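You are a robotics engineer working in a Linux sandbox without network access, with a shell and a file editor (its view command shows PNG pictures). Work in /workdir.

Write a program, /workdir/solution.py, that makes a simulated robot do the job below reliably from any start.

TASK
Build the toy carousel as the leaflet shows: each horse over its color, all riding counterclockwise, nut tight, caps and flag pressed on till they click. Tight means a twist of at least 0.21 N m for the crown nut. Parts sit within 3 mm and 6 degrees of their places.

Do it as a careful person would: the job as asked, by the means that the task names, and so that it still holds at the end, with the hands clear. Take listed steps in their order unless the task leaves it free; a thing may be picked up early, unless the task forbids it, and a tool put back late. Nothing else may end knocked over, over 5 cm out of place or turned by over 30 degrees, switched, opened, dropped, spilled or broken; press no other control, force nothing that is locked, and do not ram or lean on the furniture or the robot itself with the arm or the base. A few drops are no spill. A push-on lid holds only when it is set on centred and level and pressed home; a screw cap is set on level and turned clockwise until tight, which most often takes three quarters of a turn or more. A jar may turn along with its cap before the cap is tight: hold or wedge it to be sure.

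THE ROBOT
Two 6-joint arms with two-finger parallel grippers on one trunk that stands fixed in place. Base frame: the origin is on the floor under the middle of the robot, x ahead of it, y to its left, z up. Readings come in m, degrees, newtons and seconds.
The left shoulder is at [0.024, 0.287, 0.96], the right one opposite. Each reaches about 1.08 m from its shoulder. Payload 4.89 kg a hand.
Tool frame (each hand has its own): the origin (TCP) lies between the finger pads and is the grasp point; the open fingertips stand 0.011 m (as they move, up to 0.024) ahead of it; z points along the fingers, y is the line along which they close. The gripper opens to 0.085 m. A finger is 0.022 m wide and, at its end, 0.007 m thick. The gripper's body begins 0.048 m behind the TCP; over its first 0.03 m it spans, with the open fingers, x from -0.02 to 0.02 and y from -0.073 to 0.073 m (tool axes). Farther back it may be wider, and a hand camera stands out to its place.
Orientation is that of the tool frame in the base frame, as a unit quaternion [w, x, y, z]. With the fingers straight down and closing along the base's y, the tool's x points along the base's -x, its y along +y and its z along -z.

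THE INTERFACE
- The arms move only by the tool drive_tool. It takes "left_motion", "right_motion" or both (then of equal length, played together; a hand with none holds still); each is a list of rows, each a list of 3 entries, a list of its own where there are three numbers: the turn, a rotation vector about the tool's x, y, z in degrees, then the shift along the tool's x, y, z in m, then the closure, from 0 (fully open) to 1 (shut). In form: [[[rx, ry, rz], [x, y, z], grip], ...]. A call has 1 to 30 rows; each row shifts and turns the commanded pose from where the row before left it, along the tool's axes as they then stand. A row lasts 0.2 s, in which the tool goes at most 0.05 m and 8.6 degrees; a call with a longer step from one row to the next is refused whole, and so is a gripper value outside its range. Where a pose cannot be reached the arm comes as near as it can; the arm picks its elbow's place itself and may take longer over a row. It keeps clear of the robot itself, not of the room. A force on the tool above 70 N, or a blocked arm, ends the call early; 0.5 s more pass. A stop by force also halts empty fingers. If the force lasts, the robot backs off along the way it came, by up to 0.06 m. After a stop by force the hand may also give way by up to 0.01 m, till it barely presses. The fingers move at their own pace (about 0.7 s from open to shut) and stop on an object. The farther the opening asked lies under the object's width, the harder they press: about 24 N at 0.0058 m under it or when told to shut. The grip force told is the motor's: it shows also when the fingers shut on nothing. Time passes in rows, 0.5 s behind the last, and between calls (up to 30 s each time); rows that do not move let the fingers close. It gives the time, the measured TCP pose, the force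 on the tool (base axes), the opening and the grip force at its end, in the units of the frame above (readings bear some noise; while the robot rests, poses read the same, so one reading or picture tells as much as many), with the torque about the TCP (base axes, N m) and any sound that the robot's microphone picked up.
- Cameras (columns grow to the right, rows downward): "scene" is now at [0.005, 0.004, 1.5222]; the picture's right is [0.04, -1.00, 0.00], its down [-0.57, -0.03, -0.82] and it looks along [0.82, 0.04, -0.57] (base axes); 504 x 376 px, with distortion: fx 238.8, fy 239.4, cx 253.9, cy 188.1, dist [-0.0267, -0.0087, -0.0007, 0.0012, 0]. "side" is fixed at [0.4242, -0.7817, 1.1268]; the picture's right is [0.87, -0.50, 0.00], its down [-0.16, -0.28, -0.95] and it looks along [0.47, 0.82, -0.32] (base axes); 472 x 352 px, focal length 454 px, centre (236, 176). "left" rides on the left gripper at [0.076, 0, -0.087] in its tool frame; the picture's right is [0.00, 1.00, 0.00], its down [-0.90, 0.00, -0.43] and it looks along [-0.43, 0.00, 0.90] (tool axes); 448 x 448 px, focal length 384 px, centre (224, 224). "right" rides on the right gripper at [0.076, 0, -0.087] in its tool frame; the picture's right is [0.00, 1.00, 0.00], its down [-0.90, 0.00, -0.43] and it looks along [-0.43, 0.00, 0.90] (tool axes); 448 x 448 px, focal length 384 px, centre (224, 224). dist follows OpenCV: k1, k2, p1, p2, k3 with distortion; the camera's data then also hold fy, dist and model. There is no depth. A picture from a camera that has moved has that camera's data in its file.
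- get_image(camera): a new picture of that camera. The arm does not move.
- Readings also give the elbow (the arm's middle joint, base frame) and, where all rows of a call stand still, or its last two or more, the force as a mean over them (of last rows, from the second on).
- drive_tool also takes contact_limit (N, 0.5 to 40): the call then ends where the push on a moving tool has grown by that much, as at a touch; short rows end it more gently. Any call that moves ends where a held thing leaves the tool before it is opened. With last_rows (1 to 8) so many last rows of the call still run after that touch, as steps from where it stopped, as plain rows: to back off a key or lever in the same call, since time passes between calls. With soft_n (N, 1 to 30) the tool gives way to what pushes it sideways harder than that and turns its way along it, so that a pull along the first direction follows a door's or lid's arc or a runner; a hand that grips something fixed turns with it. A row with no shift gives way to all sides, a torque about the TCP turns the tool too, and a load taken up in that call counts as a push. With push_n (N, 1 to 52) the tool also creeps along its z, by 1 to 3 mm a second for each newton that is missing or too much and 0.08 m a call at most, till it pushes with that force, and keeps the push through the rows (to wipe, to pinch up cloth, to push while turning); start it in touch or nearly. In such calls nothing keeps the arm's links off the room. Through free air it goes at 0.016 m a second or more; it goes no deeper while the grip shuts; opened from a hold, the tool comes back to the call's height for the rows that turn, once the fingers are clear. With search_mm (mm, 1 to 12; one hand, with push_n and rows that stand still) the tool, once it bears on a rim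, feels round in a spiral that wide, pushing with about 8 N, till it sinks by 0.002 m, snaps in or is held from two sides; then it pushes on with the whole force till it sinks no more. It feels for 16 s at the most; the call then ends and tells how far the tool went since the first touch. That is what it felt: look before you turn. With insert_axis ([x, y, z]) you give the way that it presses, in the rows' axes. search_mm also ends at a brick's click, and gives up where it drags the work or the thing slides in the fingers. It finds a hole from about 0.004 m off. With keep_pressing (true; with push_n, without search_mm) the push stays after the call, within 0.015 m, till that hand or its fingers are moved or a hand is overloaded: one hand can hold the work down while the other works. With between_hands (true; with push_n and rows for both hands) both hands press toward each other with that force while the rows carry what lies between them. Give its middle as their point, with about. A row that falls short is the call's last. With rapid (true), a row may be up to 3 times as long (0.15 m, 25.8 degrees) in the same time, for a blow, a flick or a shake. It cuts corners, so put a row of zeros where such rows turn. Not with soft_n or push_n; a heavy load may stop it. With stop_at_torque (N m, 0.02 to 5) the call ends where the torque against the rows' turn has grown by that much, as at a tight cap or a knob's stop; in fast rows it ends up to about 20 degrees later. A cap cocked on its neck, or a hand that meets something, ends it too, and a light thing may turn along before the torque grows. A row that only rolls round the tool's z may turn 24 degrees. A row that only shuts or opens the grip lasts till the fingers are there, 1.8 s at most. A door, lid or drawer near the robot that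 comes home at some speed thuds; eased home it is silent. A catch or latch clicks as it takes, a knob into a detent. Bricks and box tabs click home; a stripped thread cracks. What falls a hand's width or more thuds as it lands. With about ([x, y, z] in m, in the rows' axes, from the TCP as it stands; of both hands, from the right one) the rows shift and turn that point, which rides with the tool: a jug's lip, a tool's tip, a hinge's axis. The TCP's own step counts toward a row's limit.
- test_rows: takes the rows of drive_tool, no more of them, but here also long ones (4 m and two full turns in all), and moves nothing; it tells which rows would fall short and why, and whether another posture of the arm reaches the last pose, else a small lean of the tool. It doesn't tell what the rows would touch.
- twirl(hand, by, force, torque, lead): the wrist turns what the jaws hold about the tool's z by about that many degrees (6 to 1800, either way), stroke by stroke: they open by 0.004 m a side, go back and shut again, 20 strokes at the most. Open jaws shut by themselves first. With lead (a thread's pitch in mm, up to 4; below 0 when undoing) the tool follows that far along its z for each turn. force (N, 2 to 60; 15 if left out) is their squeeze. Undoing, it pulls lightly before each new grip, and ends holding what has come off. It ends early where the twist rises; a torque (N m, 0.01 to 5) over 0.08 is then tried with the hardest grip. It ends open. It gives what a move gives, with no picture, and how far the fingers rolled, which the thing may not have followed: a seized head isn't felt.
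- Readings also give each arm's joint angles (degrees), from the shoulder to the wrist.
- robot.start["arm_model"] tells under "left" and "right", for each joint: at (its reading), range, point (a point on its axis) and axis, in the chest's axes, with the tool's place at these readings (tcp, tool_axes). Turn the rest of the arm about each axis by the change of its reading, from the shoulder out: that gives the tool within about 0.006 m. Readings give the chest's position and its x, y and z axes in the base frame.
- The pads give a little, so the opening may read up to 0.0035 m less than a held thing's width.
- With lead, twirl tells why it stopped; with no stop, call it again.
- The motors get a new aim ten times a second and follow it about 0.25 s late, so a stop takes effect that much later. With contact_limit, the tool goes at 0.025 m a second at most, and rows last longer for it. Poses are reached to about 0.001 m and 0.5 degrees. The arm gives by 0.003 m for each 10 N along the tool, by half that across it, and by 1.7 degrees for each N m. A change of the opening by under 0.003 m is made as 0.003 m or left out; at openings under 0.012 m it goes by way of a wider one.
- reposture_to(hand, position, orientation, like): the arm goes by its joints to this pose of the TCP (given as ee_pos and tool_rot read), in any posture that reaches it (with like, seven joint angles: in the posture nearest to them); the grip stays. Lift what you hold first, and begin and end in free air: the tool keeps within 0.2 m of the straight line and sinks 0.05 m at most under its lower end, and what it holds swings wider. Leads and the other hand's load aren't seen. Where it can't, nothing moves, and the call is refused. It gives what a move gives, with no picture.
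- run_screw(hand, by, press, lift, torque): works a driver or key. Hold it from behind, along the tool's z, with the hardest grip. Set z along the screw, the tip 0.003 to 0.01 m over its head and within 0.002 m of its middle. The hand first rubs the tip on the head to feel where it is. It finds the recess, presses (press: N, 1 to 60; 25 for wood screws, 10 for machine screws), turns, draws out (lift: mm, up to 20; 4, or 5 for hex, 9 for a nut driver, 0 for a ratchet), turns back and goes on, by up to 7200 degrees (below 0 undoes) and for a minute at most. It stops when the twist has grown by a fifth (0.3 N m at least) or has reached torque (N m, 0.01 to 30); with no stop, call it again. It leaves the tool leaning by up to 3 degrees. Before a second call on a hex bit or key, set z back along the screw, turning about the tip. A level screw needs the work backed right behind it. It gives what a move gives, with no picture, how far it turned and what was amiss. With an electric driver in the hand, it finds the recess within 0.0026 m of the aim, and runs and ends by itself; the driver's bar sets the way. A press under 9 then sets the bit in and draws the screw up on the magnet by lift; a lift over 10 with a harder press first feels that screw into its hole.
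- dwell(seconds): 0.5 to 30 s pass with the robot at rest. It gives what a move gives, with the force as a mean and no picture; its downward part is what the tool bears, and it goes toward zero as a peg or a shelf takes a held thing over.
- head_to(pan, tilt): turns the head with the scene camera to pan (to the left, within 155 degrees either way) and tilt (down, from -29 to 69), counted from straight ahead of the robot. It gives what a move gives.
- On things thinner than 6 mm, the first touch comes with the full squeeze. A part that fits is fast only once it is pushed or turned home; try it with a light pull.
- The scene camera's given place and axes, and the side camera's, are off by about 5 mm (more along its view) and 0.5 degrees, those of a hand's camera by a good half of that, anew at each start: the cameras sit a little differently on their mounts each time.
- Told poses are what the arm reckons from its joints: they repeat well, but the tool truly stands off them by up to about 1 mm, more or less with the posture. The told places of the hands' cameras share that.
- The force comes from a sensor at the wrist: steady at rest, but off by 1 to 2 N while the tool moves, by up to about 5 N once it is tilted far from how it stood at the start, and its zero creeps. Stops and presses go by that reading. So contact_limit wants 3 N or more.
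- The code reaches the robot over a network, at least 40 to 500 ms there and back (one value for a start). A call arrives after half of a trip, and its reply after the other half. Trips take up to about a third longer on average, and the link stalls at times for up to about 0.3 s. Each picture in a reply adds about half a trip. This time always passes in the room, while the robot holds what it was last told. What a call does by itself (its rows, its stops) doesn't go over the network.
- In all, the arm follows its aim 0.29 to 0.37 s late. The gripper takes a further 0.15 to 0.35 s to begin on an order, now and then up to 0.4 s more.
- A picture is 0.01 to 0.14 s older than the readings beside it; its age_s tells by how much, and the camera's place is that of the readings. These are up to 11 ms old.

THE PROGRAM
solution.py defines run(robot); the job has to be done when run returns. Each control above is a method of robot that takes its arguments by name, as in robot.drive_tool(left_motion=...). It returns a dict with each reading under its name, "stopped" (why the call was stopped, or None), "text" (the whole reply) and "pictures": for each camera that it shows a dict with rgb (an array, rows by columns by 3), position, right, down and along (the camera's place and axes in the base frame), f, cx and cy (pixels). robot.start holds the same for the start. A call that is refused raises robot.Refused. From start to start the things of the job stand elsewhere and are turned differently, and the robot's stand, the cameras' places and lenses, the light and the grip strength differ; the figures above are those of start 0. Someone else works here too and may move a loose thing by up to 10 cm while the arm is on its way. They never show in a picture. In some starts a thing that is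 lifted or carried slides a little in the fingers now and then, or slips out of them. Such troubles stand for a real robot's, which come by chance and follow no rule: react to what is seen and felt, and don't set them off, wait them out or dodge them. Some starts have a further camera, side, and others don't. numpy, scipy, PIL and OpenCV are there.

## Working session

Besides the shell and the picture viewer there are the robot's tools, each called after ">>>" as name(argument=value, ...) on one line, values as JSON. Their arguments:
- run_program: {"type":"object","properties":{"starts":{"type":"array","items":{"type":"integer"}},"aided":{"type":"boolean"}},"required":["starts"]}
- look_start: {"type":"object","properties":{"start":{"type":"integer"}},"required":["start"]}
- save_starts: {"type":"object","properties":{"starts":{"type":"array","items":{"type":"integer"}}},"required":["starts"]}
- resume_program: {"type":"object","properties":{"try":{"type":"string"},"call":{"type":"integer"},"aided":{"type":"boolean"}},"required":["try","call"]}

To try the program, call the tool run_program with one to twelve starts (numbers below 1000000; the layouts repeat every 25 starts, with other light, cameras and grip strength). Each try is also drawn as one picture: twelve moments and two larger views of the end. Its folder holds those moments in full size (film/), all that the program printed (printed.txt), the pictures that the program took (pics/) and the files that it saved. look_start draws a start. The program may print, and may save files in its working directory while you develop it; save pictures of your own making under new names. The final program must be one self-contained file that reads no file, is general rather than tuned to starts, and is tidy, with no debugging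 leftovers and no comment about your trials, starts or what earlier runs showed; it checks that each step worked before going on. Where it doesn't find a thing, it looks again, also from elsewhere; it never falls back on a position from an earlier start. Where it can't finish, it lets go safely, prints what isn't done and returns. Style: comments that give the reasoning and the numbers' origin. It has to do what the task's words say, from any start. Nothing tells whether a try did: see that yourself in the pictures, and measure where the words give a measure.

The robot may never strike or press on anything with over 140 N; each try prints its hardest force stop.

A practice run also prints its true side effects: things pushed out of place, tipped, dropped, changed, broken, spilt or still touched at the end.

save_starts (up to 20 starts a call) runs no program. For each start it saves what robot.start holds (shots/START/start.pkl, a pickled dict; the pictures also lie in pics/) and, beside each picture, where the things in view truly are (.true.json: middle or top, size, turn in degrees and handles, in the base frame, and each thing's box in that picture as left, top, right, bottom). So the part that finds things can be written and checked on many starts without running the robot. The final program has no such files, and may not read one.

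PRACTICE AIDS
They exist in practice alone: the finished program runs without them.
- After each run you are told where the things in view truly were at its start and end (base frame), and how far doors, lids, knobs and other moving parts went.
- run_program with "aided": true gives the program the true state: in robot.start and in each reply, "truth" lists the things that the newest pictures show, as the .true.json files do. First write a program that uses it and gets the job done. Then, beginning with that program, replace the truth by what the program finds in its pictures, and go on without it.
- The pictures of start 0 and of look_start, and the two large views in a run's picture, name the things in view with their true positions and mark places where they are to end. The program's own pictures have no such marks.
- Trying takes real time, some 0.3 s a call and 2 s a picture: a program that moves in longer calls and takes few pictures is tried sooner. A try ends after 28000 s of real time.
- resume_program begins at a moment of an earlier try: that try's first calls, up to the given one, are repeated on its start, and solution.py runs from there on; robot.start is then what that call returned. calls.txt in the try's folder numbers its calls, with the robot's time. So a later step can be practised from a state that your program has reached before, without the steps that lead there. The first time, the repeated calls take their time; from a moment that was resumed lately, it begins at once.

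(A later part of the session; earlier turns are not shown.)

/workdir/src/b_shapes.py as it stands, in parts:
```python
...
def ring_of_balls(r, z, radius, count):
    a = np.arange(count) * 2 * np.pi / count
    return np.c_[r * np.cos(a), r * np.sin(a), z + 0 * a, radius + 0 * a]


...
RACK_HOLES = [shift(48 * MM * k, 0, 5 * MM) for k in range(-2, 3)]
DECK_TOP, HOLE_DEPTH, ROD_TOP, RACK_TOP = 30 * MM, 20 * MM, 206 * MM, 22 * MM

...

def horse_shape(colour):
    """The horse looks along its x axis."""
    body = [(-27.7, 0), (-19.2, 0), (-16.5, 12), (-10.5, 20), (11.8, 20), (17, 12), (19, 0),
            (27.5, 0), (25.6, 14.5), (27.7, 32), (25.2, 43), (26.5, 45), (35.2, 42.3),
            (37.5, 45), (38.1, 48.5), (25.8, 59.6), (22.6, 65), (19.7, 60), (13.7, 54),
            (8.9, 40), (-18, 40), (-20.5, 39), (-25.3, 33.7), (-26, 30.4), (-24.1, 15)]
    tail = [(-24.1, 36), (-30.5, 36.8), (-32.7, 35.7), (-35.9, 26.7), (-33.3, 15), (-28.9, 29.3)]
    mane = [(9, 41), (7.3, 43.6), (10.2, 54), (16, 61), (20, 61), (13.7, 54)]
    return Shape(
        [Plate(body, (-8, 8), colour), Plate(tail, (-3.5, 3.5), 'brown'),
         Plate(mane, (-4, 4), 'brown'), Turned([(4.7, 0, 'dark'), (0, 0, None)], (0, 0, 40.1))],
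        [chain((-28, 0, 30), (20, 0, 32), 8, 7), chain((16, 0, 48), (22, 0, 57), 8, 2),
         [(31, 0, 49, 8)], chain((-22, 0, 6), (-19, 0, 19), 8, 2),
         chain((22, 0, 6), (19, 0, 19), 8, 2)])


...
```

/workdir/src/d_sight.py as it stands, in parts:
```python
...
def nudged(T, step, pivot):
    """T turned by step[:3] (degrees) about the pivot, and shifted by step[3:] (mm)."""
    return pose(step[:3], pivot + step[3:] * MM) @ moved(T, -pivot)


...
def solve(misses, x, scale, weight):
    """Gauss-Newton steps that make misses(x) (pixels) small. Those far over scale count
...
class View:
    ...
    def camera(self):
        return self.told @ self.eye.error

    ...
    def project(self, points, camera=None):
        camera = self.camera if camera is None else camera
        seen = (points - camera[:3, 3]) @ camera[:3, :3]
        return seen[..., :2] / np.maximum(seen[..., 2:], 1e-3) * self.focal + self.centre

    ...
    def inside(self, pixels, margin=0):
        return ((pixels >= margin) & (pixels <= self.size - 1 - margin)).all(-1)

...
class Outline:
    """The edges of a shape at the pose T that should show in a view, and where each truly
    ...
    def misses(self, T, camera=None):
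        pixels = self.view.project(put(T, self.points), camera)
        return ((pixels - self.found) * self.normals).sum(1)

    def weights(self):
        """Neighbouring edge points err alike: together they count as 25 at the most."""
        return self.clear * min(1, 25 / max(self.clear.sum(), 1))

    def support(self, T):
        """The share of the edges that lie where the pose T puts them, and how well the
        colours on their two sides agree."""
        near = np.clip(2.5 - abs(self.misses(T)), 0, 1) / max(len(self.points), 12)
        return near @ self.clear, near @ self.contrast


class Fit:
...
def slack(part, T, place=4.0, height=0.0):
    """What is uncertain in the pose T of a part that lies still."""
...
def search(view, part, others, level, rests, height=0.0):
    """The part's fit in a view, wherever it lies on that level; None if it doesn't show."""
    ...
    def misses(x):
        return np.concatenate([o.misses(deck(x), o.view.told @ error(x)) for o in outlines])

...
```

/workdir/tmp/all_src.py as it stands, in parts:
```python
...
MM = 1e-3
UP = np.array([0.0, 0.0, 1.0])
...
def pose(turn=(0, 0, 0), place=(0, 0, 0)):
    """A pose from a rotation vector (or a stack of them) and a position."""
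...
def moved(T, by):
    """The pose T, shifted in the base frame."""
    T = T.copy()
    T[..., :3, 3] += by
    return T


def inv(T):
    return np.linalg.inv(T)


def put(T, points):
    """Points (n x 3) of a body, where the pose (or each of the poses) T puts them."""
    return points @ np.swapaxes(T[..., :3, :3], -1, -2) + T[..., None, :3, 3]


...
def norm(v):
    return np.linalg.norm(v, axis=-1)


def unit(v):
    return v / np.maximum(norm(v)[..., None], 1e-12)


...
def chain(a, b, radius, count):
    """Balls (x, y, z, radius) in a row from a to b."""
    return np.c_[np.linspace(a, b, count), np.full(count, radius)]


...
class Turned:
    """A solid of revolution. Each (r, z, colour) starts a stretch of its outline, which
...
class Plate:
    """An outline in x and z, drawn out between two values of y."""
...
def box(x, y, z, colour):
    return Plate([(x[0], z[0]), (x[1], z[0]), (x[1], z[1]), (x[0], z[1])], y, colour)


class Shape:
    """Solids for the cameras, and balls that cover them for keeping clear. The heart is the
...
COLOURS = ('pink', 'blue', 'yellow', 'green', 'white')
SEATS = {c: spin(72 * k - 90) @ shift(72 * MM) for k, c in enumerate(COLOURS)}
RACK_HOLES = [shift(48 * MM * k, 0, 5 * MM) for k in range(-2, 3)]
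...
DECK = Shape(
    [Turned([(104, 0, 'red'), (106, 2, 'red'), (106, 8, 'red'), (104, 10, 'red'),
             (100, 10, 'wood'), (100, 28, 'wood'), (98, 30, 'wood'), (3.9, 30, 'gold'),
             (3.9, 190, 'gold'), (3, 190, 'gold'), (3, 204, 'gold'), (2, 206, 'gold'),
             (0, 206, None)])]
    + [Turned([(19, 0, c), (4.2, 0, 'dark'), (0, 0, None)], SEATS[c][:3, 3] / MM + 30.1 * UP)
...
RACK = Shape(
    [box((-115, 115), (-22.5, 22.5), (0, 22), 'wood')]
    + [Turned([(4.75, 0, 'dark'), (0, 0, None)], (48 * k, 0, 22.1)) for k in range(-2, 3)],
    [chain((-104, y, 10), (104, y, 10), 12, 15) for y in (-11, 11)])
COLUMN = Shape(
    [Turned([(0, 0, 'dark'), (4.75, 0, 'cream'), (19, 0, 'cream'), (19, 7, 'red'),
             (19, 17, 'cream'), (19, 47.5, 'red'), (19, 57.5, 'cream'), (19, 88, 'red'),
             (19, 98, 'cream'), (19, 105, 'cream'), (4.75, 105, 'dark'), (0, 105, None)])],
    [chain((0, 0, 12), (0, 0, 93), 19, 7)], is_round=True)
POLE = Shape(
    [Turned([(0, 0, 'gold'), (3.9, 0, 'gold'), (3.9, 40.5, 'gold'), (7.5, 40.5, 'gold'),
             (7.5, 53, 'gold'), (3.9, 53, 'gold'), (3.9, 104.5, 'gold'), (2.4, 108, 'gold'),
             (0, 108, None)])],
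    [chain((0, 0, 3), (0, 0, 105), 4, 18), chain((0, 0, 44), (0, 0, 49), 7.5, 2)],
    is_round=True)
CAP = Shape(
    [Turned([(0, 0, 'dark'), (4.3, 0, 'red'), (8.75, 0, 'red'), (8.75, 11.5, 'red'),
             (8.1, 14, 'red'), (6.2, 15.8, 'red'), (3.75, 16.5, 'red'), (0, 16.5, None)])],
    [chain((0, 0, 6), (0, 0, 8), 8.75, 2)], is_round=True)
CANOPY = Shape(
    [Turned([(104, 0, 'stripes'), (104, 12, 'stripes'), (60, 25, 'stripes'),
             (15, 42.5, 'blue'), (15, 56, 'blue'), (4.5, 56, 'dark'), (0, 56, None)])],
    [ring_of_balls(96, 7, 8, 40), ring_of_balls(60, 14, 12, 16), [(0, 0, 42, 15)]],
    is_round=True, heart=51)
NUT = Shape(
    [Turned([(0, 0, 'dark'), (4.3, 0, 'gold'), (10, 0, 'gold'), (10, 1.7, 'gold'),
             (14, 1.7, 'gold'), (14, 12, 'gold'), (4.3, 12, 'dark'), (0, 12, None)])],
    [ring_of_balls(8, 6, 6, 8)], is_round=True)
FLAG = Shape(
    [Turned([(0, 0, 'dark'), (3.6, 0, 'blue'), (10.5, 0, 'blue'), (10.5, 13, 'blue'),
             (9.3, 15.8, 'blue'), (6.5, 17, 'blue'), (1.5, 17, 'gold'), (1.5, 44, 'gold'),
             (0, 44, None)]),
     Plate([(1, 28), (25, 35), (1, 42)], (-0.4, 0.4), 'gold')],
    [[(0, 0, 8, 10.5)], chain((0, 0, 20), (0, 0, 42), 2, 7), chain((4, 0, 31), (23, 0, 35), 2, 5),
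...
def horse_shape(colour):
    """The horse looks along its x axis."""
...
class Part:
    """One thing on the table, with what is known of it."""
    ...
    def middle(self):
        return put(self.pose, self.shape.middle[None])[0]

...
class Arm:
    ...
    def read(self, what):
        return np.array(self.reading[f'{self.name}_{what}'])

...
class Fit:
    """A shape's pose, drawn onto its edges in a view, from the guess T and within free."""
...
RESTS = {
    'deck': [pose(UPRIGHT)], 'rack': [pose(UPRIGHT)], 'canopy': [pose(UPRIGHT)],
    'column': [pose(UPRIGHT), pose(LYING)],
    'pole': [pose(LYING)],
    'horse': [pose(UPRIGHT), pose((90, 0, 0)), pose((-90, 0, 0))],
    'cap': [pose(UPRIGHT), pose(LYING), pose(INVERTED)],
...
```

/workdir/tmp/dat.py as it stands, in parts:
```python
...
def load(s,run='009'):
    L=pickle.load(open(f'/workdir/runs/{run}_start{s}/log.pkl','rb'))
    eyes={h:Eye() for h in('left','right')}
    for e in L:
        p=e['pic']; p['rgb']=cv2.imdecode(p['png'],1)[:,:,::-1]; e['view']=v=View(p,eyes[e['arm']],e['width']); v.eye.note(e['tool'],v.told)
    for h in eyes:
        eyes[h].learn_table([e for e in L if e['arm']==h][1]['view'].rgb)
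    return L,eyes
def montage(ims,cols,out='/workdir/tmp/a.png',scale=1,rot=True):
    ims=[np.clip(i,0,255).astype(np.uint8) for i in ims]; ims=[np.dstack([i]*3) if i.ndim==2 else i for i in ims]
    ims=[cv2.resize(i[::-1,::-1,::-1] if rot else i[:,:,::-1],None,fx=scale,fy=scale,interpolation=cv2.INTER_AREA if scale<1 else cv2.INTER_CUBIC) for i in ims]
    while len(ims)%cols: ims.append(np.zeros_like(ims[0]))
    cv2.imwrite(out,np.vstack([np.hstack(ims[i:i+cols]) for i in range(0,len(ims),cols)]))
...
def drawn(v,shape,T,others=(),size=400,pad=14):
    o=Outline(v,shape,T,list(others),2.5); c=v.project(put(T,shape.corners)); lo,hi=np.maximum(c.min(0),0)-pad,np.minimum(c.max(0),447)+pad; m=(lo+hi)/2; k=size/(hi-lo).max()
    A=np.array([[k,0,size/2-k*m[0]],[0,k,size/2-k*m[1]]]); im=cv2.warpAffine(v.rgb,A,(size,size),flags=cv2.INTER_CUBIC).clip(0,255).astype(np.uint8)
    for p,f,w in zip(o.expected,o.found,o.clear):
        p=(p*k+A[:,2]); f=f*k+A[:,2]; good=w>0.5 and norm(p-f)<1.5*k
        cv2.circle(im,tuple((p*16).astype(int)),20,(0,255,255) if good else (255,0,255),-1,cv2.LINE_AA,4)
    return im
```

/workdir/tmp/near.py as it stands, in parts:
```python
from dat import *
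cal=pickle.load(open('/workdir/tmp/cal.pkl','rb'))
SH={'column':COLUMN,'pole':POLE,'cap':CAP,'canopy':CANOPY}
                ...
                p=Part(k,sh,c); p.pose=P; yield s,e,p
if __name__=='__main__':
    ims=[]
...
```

View /workdir/tmp/a.png

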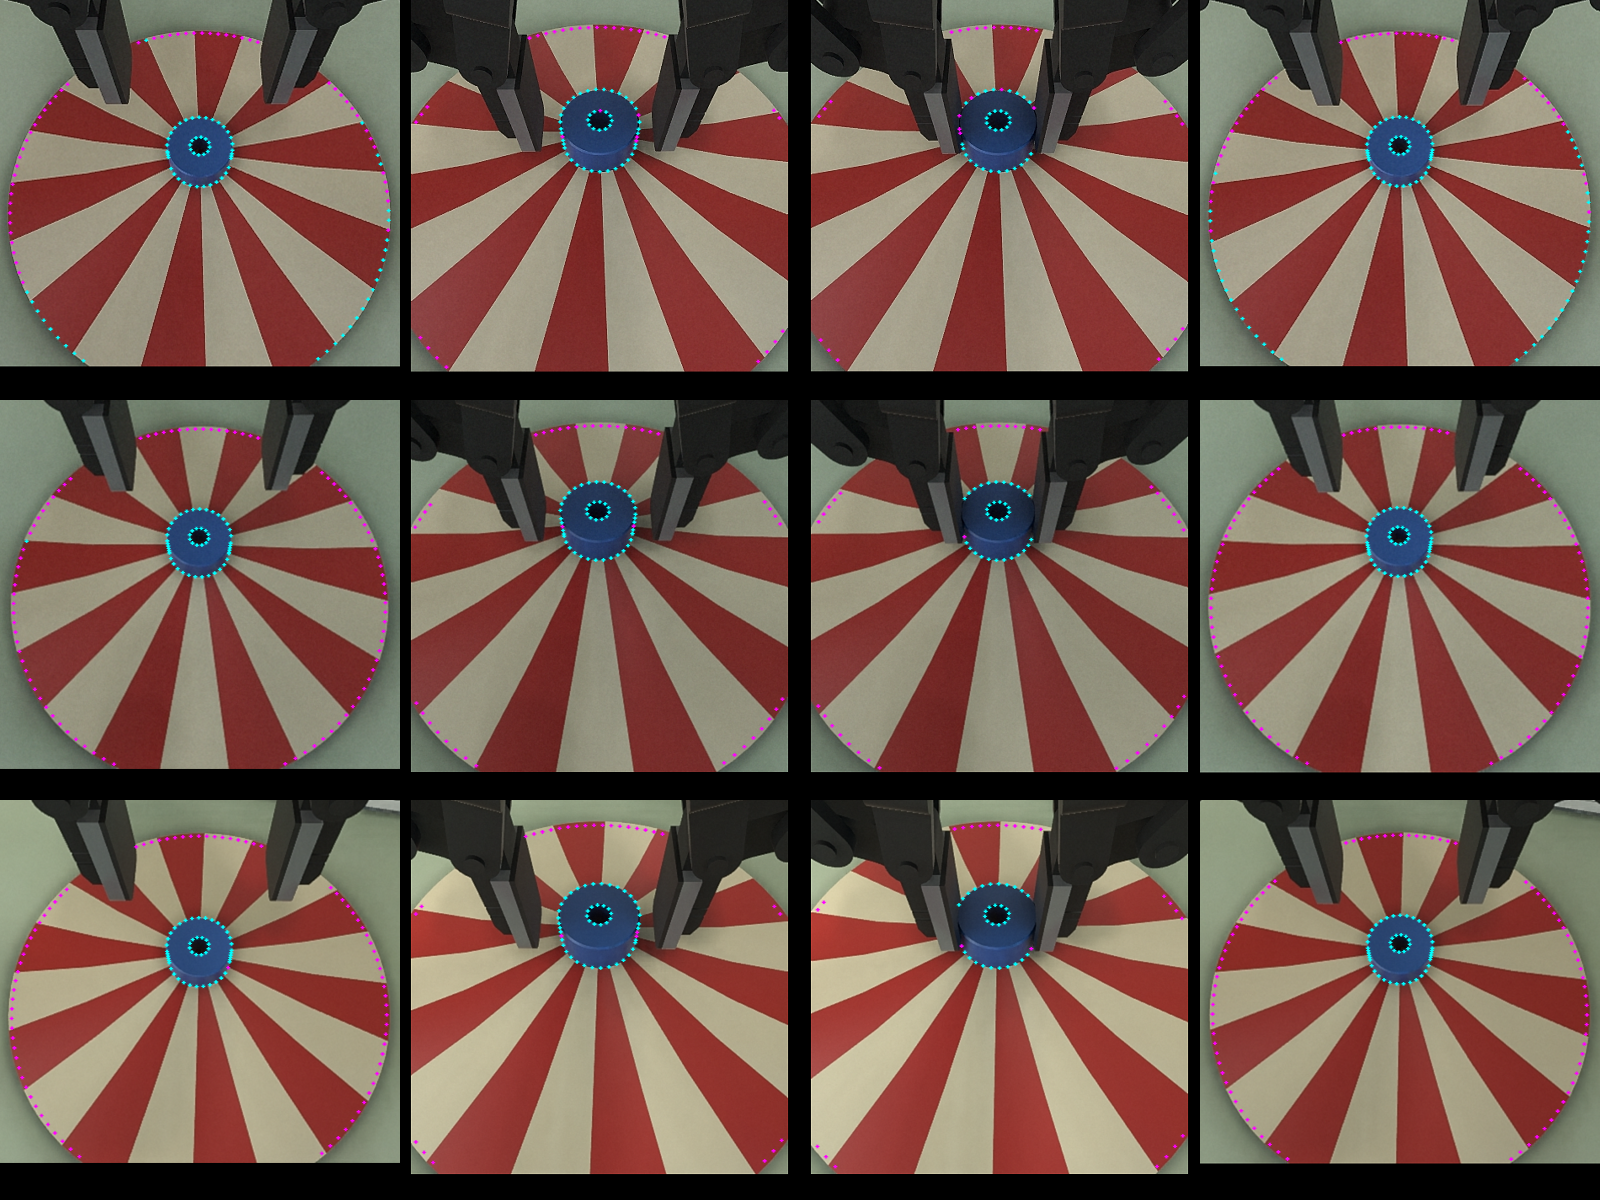

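```bash
cd /workdir/tmp; cat > mk.py <<'E'
# all (view, part, pose, others) cases from the 009 logs, by tracking everything
from dat import *
cal=pickle.load(open('cal.pkl','rb'))
def kit():
    return ([Part('deck',DECK,'wood'),Part('canopy',CANOPY,'blue'),Part('rack',RACK,'wood'),Part('column',COLUMN,'cream')]+[Part('horse',horse_shape(c),c,c+' horse') for c in COLOURS]+[Part('flag',FLAG,'blue'),Part('nut',NUT,'gold')]+[Part('cap',CAP,'red') for _ in range(5)])
out={}
for s in range(25,37):
    L,eyes=load(s)
    for h in eyes: eyes[h].error=cal[s,h][0]
    parts=kit(); V=[e for e in L if e['tag']=='survey']; parts[0].pose=cal[s,'right'][1]; parts[0].pose[2,3]=0.74
    for p in list(parts[1:]):
        best=None
        for e in V:
            f=search(e['view'],p,[(q.shape,q.pose) for q in parts if q.pose is not None],0.74,RESTS[p.kind][:5 if p.kind=='flag' else 1])
            if f and (not best or f.share>best.share): best=f
            if best and best.share>0.95: break
        if best:
            p.pose=best.pose
            if p.kind=='rack':
                for H in RACK_HOLES: q=Part('pole',POLE,'gold'); q.pose=p.pose@H; parts.append(q)
        else: print(s,'no',p.name)
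    out[s]=[(p.kind,p.colour,p.pose) for p in parts if p.pose is not None]; print(s,flush=True)
pickle.dump(out,open('scenes.pkl','wb'))
E
cat > opt.py <<'E'
from dat import *
import copy,scipy.sparse as sp,scipy.sparse.linalg as sl
cal=pickle.load(open('/workdir/tmp/cal.pkl','rb')); scenes=pickle.load(open('/workdir/tmp/scenes.pkl','rb'))
SH=dict(deck=DECK,canopy=CANOPY,rack=RACK,column=COLUMN,flag=FLAG,nut=NUT,cap=CAP,pole=POLE)
def gather(kind,starts=range(25,37),most=70):
    C=[]
    for s in starts:
        L,eyes=load(s)
        for h in eyes: eyes[h].error=cal[s,h][0]
        P=[]
        for k,c,T in scenes[s]: p=Part(k,SH.get(k) or horse_shape(c),c); p.pose=T; P.append(p)
        mine=[]
        for e in L:
            if e['tag'] not in('survey','deck','pre','at','after'): continue
            v=e['view']
            for p in P:
                if p.kind==kind and v.inside(v.project(p.middle()),10): mine.append((norm(p.middle()-v.camera[:3,3]),v,p,[(q.shape,q.pose) for q in P if q is not p]))
        mine.sort(key=lambda m:m[0]); n=0
        for d,v,p,others in mine[:14]+mine[14::max(1,len(mine)//8)]:
            f=Fit(v,p.shape,p.pose,others,slack(p,p.pose),6)
            if f.support>(0.35 if kind=='canopy' else 0.6) and f.share>0.45: C.append([v,p,f.pose,others])
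            else: del v.odds
            v.__dict__.pop('odds',None)
    rs=np.random.RandomState(0); return [C[i] for i in rs.permutation(len(C))[:most]]
def flat(shape): return [(i,n) for i,s in enumerate(shape.solids) for n in(('rz',) if isinstance(s,Turned) else('xz','y'))]
def displace(P,a,b):
    D=np.zeros_like(P); best=np.full(len(P),np.inf)
    for s,t in zip(a.solids,b.solids):
        if isinstance(s,Turned): Q=P-s.at; q=np.c_[norm(Q[:,:2]),Q[:,2]]; A,B=s.rz,t.rz; extra=0
        else: q=P[:,::2]; A,B=np.vstack([s.xz,s.xz[:1]]),np.vstack([t.xz,t.xz[:1]]); extra=np.maximum(np.maximum(s.y[0]-P[:,1],P[:,1]-s.y[1]),0)
        st=np.diff(A,axis=0); u=np.clip(((q[:,None]-A[:-1])*st).sum(-1)/np.maximum((st**2).sum(-1),1e-12),0,1); d=norm(q[:,None]-A[:-1]-u[...,None]*st); k=d.argmin(1); i=np.arange(len(P)); u=u[i,k][:,None]; d=d[i,k]+extra
        m=(B-A)[k]*(1-u)+(B-A)[k+1]*u
        if isinstance(s,Turned): M=np.c_[unit(Q[:,:2])*m[:,:1],m[:,1]]+t.at-s.at
        else: w=(P[:,1]-s.y[0])/(s.y[1]-s.y[0]); M=np.c_[m[:,0],(t.y-s.y)[0]*(1-w)+(t.y-s.y)[1]*w,m[:,1]]
        ok=d<best-1e-9; D[ok]=M[ok]; best[ok]=d[ok]
    return P+D
def optimise(C,make,p0,sig,rounds=4):
    names=list(p0); x0=np.array([p0[n] for n in names],float); x=x0.copy(); S=np.array([sig.get(n,sig['*']) for n in names])
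    for r in range(rounds):
        H=np.diag(1/S**2); g=(x-x0)/S**2; med=[]; sup=[]
        for c in C:
            v,p,T,others=c; mk=lambda x:make(p.colour,**dict(zip(names,x))); sh=mk(x); free=slack(p,T,4,0.5)
            T=moved(T,(0,0,p.pose[2,3]-T[2,3])); T=c[2]=Fit(v,sh,T,others,free,4).pose; o=Outline(v,sh,T,others,5 if r==0 else 2.5); m=o.misses(T)
            if len(m)<10: continue
            piv=put(T,sh.middle[None])[0]; J=[(o.misses(nudged(T,free@e*1e-3,piv))-m)/1e-3 for e in np.eye(6)]; P=o.points
            for e in np.eye(len(x)): o.points=displace(P,sh,mk(x+e*0.01)); J.append((o.misses(T)-m)/0.01)
            o.points=P; J=np.array(J); sc=2 if r==0 else 0.6; w=o.weights()/(1+(m/sc)**2)/0.5**2; A=J*w@J.T; b=J*w@m; A[:6,:6]+=np.eye(6); b[5]+=(T[2,3]-p.pose[2,3])/MM/0.5
            K=A[6:,:6]@np.linalg.inv(A[:6,:6]); H=H+A[6:,6:]-K@A[:6,6:]; g=g+b[6:]-K@b[:6]; med.append(np.median(abs(m))); sup.append(o.support(T)[0])
        x=x-np.linalg.solve(H,g); print('round',r,len(med),'med %.2f sup %.2f'%(np.mean(med),np.mean(sup)))
    print(', '.join('%s %.2f(%.2f)'%a for a in zip(names,x,np.sqrt(np.diag(np.linalg.inv(H))))))
    return dict(zip(names,x))
M={}
M['canopy']=(lambda c,R,h,r2,z2,rh,z3,zt,rb:Shape([Turned([(R,0,'stripes'),(R,h,'stripes'),(r2,z2,'stripes'),(rh,z3,'blue'),(rh,zt,'blue'),(rb,zt,'dark'),(0,zt,None)])]),dict(R=105,h=12,r2=60,z2=25,rh=15,z3=42.5,zt=56,rb=4.5))
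M['column']=(lambda c,R,a1,a2,b1,b2,c1,c2,h,rb,bev:Shape([Turned([(0,0,'dark'),(rb,0,'cream'),(R,0,'cream'),(R,a1,'red'),(R,a2,'cream'),(R,b1,'red'),(R,b2,'cream'),(R,c1,'red'),(R,c2,'cream'),(R,h-bev,'cream'),(R-bev,h,'cream'),(rb,h,'dark'),(0,h,None)])]),dict(R=19,a1=7,a2=17,b1=47.5,b2=57.5,c1=88,c2=98,h=105,rb=4.75,bev=0.5))
M['pole']=(lambda c,r,R,z1,z2,z3,rt,h:Shape([Turned([(0,0,'gold'),(r,0,'gold'),(r,z1,'gold'),(R,z1,'gold'),(R,z2,'gold'),(r,z2,'gold'),(r,z3,'gold'),(rt,h,'gold'),(0,h,None)])]),dict(r=3.9,R=7.5,z1=40.5,z2=53,z3=104.5,rt=2.4,h=108))
M['cap']=(lambda c,R,z1,r2,z2,r3,z3,r4,h,R0:Shape([Turned([(0,0,'dark'),(4.3,0,'red'),(R0,0,'red'),(R,z1,'red'),(r2,z2,'red'),(r3,z3,'red'),(r4,h,'red'),(0,h,None)])]),dict(R=8.75,z1=11.5,r2=8.1,z2=14,r3=6.2,z3=15.8,r4=3.75,h=16.5,R0=8.75))
M['nut']=(lambda c,R,z1,h,rb,r0:Shape([Turned([(0,0,'dark'),(rb,0,'gold'),(r0,0,'gold'),(r0,z1,'gold'),(R,z1,'gold'),(R,h,'gold'),(rb,h,'dark'),(0,h,None)])]),dict(R=14,z1=1.7,h=12,rb=4.3,r0=10))
M['rack']=(lambda c,X,Y,h,rb,d:Shape([box((-X,X),(-Y,Y),(0,h),'wood')]+[Turned([(rb,0,'dark'),(0,0,None)],(d*k,0,h+0.1)) for k in range(-2,3)]),dict(X=115,Y=22.5,h=22,rb=4.75,d=48))
M['flag']=(lambda c,R,z1,r2,z2,r3,z3,rs,h,p1,p2,px,pz,rb:Shape([Turned([(0,0,'dark'),(rb,0,'blue'),(R,0,'blue'),(R,z1,'blue'),(r2,z2,'blue'),(r3,z3,'blue'),(rs,z3,'gold'),(rs,h,'gold'),(0,h,None)]),Plate([(1,p1),(px,pz),(1,p2)],(-0.4,0.4),'gold')]),dict(R=10.5,z1=13,r2=9.3,z2=15.8,r3=6.5,z3=17,rs=1.5,h=44,p1=28,p2=42,px=25,pz=35,rb=3.6))
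def deck(c,R,z1,z2,R2,R3,z3,top,rr,z4,r5,z5,r6,h,rd,rh,S):
    return Shape([Turned([(R-2,0,'red'),(R,z1,'red'),(R,z2,'red'),(R-2,z2+2,'red'),(R2,z2+2,'wood'),(R2,z3,'wood'),(R3,top,'wood'),(rr,top,'gold'),(rr,z4,'gold'),(r5,z4,'gold'),(r5,z5,'gold'),(r6,h,'gold'),(0,h,None)])]+[Turned([(rd,0,k),(rh,0,'dark'),(0,0,None)],SEATS[k][:3,3]/MM*S/72+(top+0.1)*UP) for k in COLOURS])
M['deck']=(deck,dict(R=106,z1=2,z2=8,R2=100,R3=98,z3=28,top=30,rr=3.9,z4=190,r5=3,z5=204,r6=2,h=206,rd=19,rh=4.2,S=72))
if __name__=='__main__':
    for k in sys.argv[1:]:
        print('==',k); C=gather(k); optimise(C,*M[k],{'*':1.0})
E
time python mk.py | tr '\n' ' '; (python opt.py canopy column pole cap > o1.txt 2>&1 &) ; timeout 420 python opt.py nut rack flag deck; cat o1.txt
```

```text
25 26 27 28 29 30 31 32 33 34 35 36 == nut
real	3m8.182s
user	3m6.834s
sys	0m0.588s
Traceback (most recent call last):
  File "/workdir/tmp/opt.py", line 65, in <module>
    print('==',k); C=gather(k); optimise(C,*M[k],{'*':1.0})
                     ~~~~~~^^^
  File "/workdir/tmp/opt.py", line 22, in gather
    else: del v.odds
              ^^^^^^
AttributeError: 'View' object has no attribute 'odds'
```

```bash
cd /workdir/tmp; pkill -f opt.py; sed -i '/else: del v.odds/d' opt.py; export OMP_NUM_THREADS=1 OPENBLAS_NUM_THREADS=1; (python opt.py canopy column pole cap > o1.txt 2>&1 &) ; timeout 560 python opt.py nut rack flag deck; sleep 10; cat o1.txt
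```

```text
== nut
round 0 63 med 0.50 sup 0.94
round 1 63 med 0.22 sup 0.97
round 2 63 med 0.22 sup 0.97
round 3 63 med 0.22 sup 0.96
R 13.47(0.02), z1 2.85(0.31), h 12.78(0.29), rb 4.06(0.02), r0 9.89(0.50)
== rack
round 0 69 med 0.28 sup 0.95
round 1 69 med 0.17 sup 0.96
round 2 69 med 0.16 sup 0.96
round 3 69 med 0.16 sup 0.96
X 114.89(0.09), Y 21.91(0.03), h 23.78(0.08), rb 4.86(0.05), d 48.04(0.06)
== flag
round 0 41 med 0.41 sup 0.90
round 1 41 med 0.21 sup 0.98
round 2 41 med 0.20 sup 0.98
round 3 41 med 0.19 sup 0.98
R 9.52(0.04), z1 12.66(0.26), r2 8.33(0.23), z2 14.81(0.22), r3 5.33(0.23), z3 16.60(0.09), rs 1.03(0.04), h 43.25(0.09), p1 27.45(0.09), p2 41.59(0.10), px 25.75(0.17), pz 34.87(0.15), rb 3.11(0.11)
== deck
round 0 70 med 0.22 sup 0.99
round 1 70 med 0.17 sup 1.00
round 2 70 med 0.16 sup 1.00
round 3 70 med 0.16 sup 1.00
R 105.55(0.10), z1 -0.11(0.27), z2 8.18(0.26), R2 99.92(0.09), R3 98.19(0.15), z3 28.59(0.23), top 30.28(0.21), rr 3.76(0.02), z4 189.16(0.27), r5 2.87(0.06), z5 204.08(0.58), r6 2.10(0.39), h 206.03(0.49), rd 18.91(0.03), rh 4.03(0.03), S 71.95(0.07)
== canopy
round 0 70 med 0.54 sup 0.85
round 1 70 med 0.44 sup 0.88
round 2 70 med 0.42 sup 0.89
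round 3 70 med 0.41 sup 0.88
R 104.37(0.07), h 12.83(0.13), r2 60.00(1.00), z2 25.00(1.00), rh 14.84(0.03), z3 40.75(0.13), zt 54.72(0.12), rb 4.38(0.03)
== column
round 0 56 med 0.38 sup 0.93
round 1 56 med 0.19 sup 0.96
round 2 56 med 0.17 sup 0.95
round 3 56 med 0.17 sup 0.95
R 19.08(0.02), a1 7.31(0.21), a2 15.71(0.19), b1 47.51(0.16), b2 55.93(0.15), c1 87.71(0.12), c2 96.33(0.12), h 105.02(0.12), rb 4.42(0.02), bev 0.79(0.07)
== pole
round 0 70 med 0.27 sup 0.97
round 1 70 med 0.22 sup 0.98
round 2 70 med 0.21 sup 0.98
round 3 70 med 0.20 sup 0.98
r 3.80(0.01), R 7.14(0.02), z1 41.18(0.29), z2 53.23(0.26), z3 104.42(0.27), rt 2.51(0.07), h 108.61(0.26)
== cap
round 0 70 med 0.21 sup 0.99
round 1 70 med 0.17 sup 0.99
round 2 70 med 0.17 sup 0.99
round 3 70 med 0.17 sup 0.99
R 8.86(0.01), z1 11.97(0.12), r2 8.37(0.04), z2 13.78(0.09), r3 6.39(0.25), z3 15.66(0.19), r4 3.75(1.00), h 16.50(1.00), R0 8.58(0.02)
```

```bash
cd /workdir; python - <<'E'
s=open('src/b_shapes.py').read()
i=s.index("DECK_TOP, HOLE_DEPTH"); j=s.index("def horse_shape")
s=s[:i]+'''DECK_TOP, HOLE_DEPTH, ROD_TOP = 30 * MM, 20 * MM, 206 * MM

DECK = Shape(
    [Turned([(105.6, 0, 'red'), (105.6, 8, 'red'), (103.6, 10, 'red'), (100, 10, 'wood'),
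             (100, 28.3, 'wood'), (98.2, 30, 'wood'), (3.75, 30, 'gold'), (3.75, 189, 'gold'),
             (2.9, 189, 'gold'), (2.9, 204, 'gold'), (2.1, 206, 'gold'), (0, 206, None)])]
    + [Turned([(18.9, 0, c), (4.05, 0, 'dark'), (0, 0, None)], SEATS[c][:3, 3] / MM + 30.2 * UP)
       for c in COLOURS],
    [ring_of_balls(90, 16, 16, 24)], is_round=True, heart=28)
RACK = Shape(
    [box((-115, 115), (-22, 22), (0, 23.8), 'wood')]
    + [Turned([(4.85, 0, 'dark'), (0, 0, None)], (48 * k, 0, 23.9)) for k in range(-2, 3)],
    [chain((-104, y, 12), (104, y, 12), 12, 15) for y in (-11, 11)])
COLUMN = Shape(
    [Turned([(0, 0, 'dark'), (4.4, 0, 'cream'), (18.3, 0, 'cream'), (19.1, 0.8, 'cream'),
             (19.1, 7.5, 'red'), (19.1, 16, 'cream'), (19.1, 47.6, 'red'), (19.1, 56, 'cream'),
             (19.1, 87.7, 'red'), (19.1, 96.3, 'cream'), (19.1, 104.2, 'cream'),
             (18.3, 105, 'cream'), (4.4, 105, 'dark'), (0, 105, None)])],
    [chain((0, 0, 19), (0, 0, 86), 19, 6)], is_round=True)
POLE = Shape(
    [Turned([(0, 0, 'gold'), (3.8, 0, 'gold'), (3.8, 41, 'gold'), (7.15, 41, 'gold'),
             (7.15, 53.2, 'gold'), (3.8, 53.2, 'gold'), (3.8, 104.4, 'gold'),
             (2.5, 108.5, 'gold'), (0, 108.5, None)])],
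    [chain((0, 0, 4), (0, 0, 105), 4, 18), chain((0, 0, 45), (0, 0, 49), 7.2, 2)],
    is_round=True)
CAP = Shape(
    [Turned([(0, 0, 'dark'), (4, 0, 'red'), (8.6, 0, 'red'), (8.85, 12, 'red'),
             (8.35, 13.8, 'red'), (6.4, 15.7, 'red'), (3.75, 16.5, 'red'), (0, 16.5, None)])],
    [[(0, 0, 8.3, 8.9)]], is_round=True)
CANOPY = Shape(
    [Turned([(104.4, 0, 'stripes'), (104.4, 12.8, 'stripes'), (60, 25, 'stripes'),
             (14.85, 40.8, 'blue'), (14.85, 54.8, 'blue'), (4.4, 54.8, 'dark'), (0, 54.8, None)])],
    [ring_of_balls(97, 8, 8, 40), ring_of_balls(60, 14, 12, 16), [(0, 0, 41, 15)]],
    is_round=True, heart=50)
NUT = Shape(
    [Turned([(0, 0, 'dark'), (4.05, 0, 'gold'), (10, 0, 'gold'), (10, 2.5, 'gold'),
             (13.5, 2.5, 'gold'), (13.5, 12.6, 'gold'), (4.05, 12.6, 'dark'), (0, 12.6, None)])],
    [ring_of_balls(7.5, 6.3, 6.3, 8)], is_round=True)
FLAG = Shape(
    [Turned([(0, 0, 'dark'), (3.1, 0, 'blue'), (9.5, 0, 'blue'), (9.5, 12.7, 'blue'),
             (8.3, 14.8, 'blue'), (5.3, 16.6, 'blue'), (1.05, 16.6, 'gold'),
             (1.05, 43.3, 'gold'), (0, 43.3, None)]),
     Plate([(0.5, 27.3), (25.8, 34.8), (0.5, 41.7)], (-0.4, 0.4), 'gold')],
    [[(0, 0, 8.5, 9.5)], chain((0, 0, 20), (0, 0, 42), 2, 7), chain((4, 0, 31), (24, 0, 35), 2, 5),
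     chain((4, 0, 39), (18, 0, 36), 2, 4)], heart=9)


'''+s[j:]
open('src/b_shapes.py','w').write(s)
E
cd tmp; cat > opt2.py <<'E'
from opt import *
body = [(-27.7, 0), (-19.2, 0), (-16.5, 12), (-10.5, 20), (11.8, 20), (17, 12), (19, 0),(27.5, 0), (25.6, 14.5), (27.7, 32), (25.2, 43), (26.5, 45), (35.2, 42.3),(37.5, 45), (38.1, 48.5), (25.8, 59.6), (22.6, 65), (19.7, 60), (13.7, 54),(8.9, 40), (-18, 40), (-20.5, 39), (-25.3, 33.7), (-26, 30.4), (-24.1, 15)]
tail = [(-24.1, 36), (-30.5, 36.8), (-32.7, 35.7), (-35.9, 26.7), (-33.3, 15), (-28.9, 29.3)]
mane = [(9, 41), (7.3, 43.6), (10.2, 54), (16, 61), (20, 61), (13.7, 54)]
p0=dict(wb=8,wt=3.5,wm=4,rb=4.7,s1=-9,s2=9,s3=27,s4=34); sig={'*':1.0,'s1':3,'s2':3,'s3':3,'s4':3}
for n,P in(('b',body),('t',tail),('m',mane)):
    for i,(x,z) in enumerate(P):
        p0[f'{n}{i}x']=x; p0[f'{n}{i}z']=z
        if z==0: sig[f'{n}{i}z']=0.01
def make(c,**p):
    g=lambda n,P:[(p[f'{n}{i}x'],p[f'{n}{i}z']) for i in range(len(P))]
    return Shape([Plate(g('b',body),(-p['wb'],p['wb']),c),Plate(g('t',tail),(-p['wt'],p['wt']),'brown'),Plate(g('m',mane),(-p['wm'],p['wm']),'brown'),Turned([(p['rb'],0,'dark'),(0,0,None)],(0,0,max(p['b19z'],p['b20z'])+0.1)),box((p['s1'],p['s2']),(-p['wb']-0.2,p['wb']+0.2),(p['s3'],p['s4']),'gold')])
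C=gather('horse',most=150); p=optimise(C,make,p0,sig,6)
for n,P in(('b',body),('t',tail),('m',mane)): print([(round(float(p[f'{n}{i}x']),1),round(float(p[f'{n}{i}z']),1)) for i in range(len(P))])
C.sort(key=lambda c:-abs(unit(c[0].camera[:3,3]-c[2][:3,3])@c[2][:3,1])/norm(c[0].camera[:3,3]-c[2][:3,3]))
montage([drawn(v,make(q.colour,**p),T,o) for v,q,T,o in C[:8]+C[-4:]],4)
E
OMP_NUM_THREADS=1 python opt2.py | cut -c1-700
```

```text
round 0 150 med 0.45 sup 0.92
round 1 150 med 0.27 sup 0.96
round 2 150 med 0.25 sup 0.96
round 3 150 med 0.24 sup 0.96
round 4 150 med 0.24 sup 0.96
round 5 150 med 0.24 sup 0.96
wb 7.84(0.01), wt 3.43(0.01), wm 3.48(0.01), rb 4.68(0.02), s1 -9.86(0.07), s2 8.15(0.07), s3 26.46(0.10), s4 39.00(0.08), b0x -28.59(0.06), b0z 0.00(0.01), b1x -20.15(0.10), b1z 0.00(0.01), b2x -16.93(0.20), b2z 11.97(0.44), b3x -10.86(0.23), b3z 20.03(0.16), b4x 11.33(0.24), b4z 19.95(0.18), b5x 16.32(0.19), b5z 11.84(0.53), b6x 18.46(0.10), b6z 0.00(0.01), b7x 26.83(0.05), b7z -0.00(0.01), b8x 24.84(0.08), b8z 15.26(0.50), b9x 26.68(0.11), b9z 32.33(0.52), b10x 24.47(0.18), b10z 43.28(0.65), b11x 26.37(0.60), b11z 45.24(0.33), b12x 34.82(0.19), b12z 42.45(0.20), b13x 37.12(0.08), b13z 46.31(0.24), b14x 37.46(0.05), b14z 48.80(0.11), b15x 25.08(0.31), b15z 59.61(0.36), b16x 22.15(0.07), b1
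[(-28.6, 0.0), (-20.2, 0.0), (-16.9, 12.0), (-10.9, 20.0), (11.3, 19.9), (16.3, 11.8), (18.5, 0.0), (26.8, -0.0), (24.8, 15.3), (26.7, 32.3), (24.5, 43.3), (26.4, 45.2), (34.8, 42.5), (37.1, 46.3), (37.5, 48.8), (25.1, 59.6), (22.2, 65.3), (19.2, 59.3), (13.1, 53.1), (8.4, 39.4), (-17.9, 39.1), (-20.7, 38.4), (-26.0, 32.9), (-26.2, 31.6), (-24.4, 15.7)]
[(-24.1, 35.6), (-31.0, 36.1), (-33.7, 34.3), (-36.5, 26.4), (-33.8, 15.0), (-29.7, 28.5)]
[(8.6, 41.3), (6.8, 43.4), (10.0, 54.2), (15.2, 60.8), (19.6, 60.7), (12.8, 53.4)]
```

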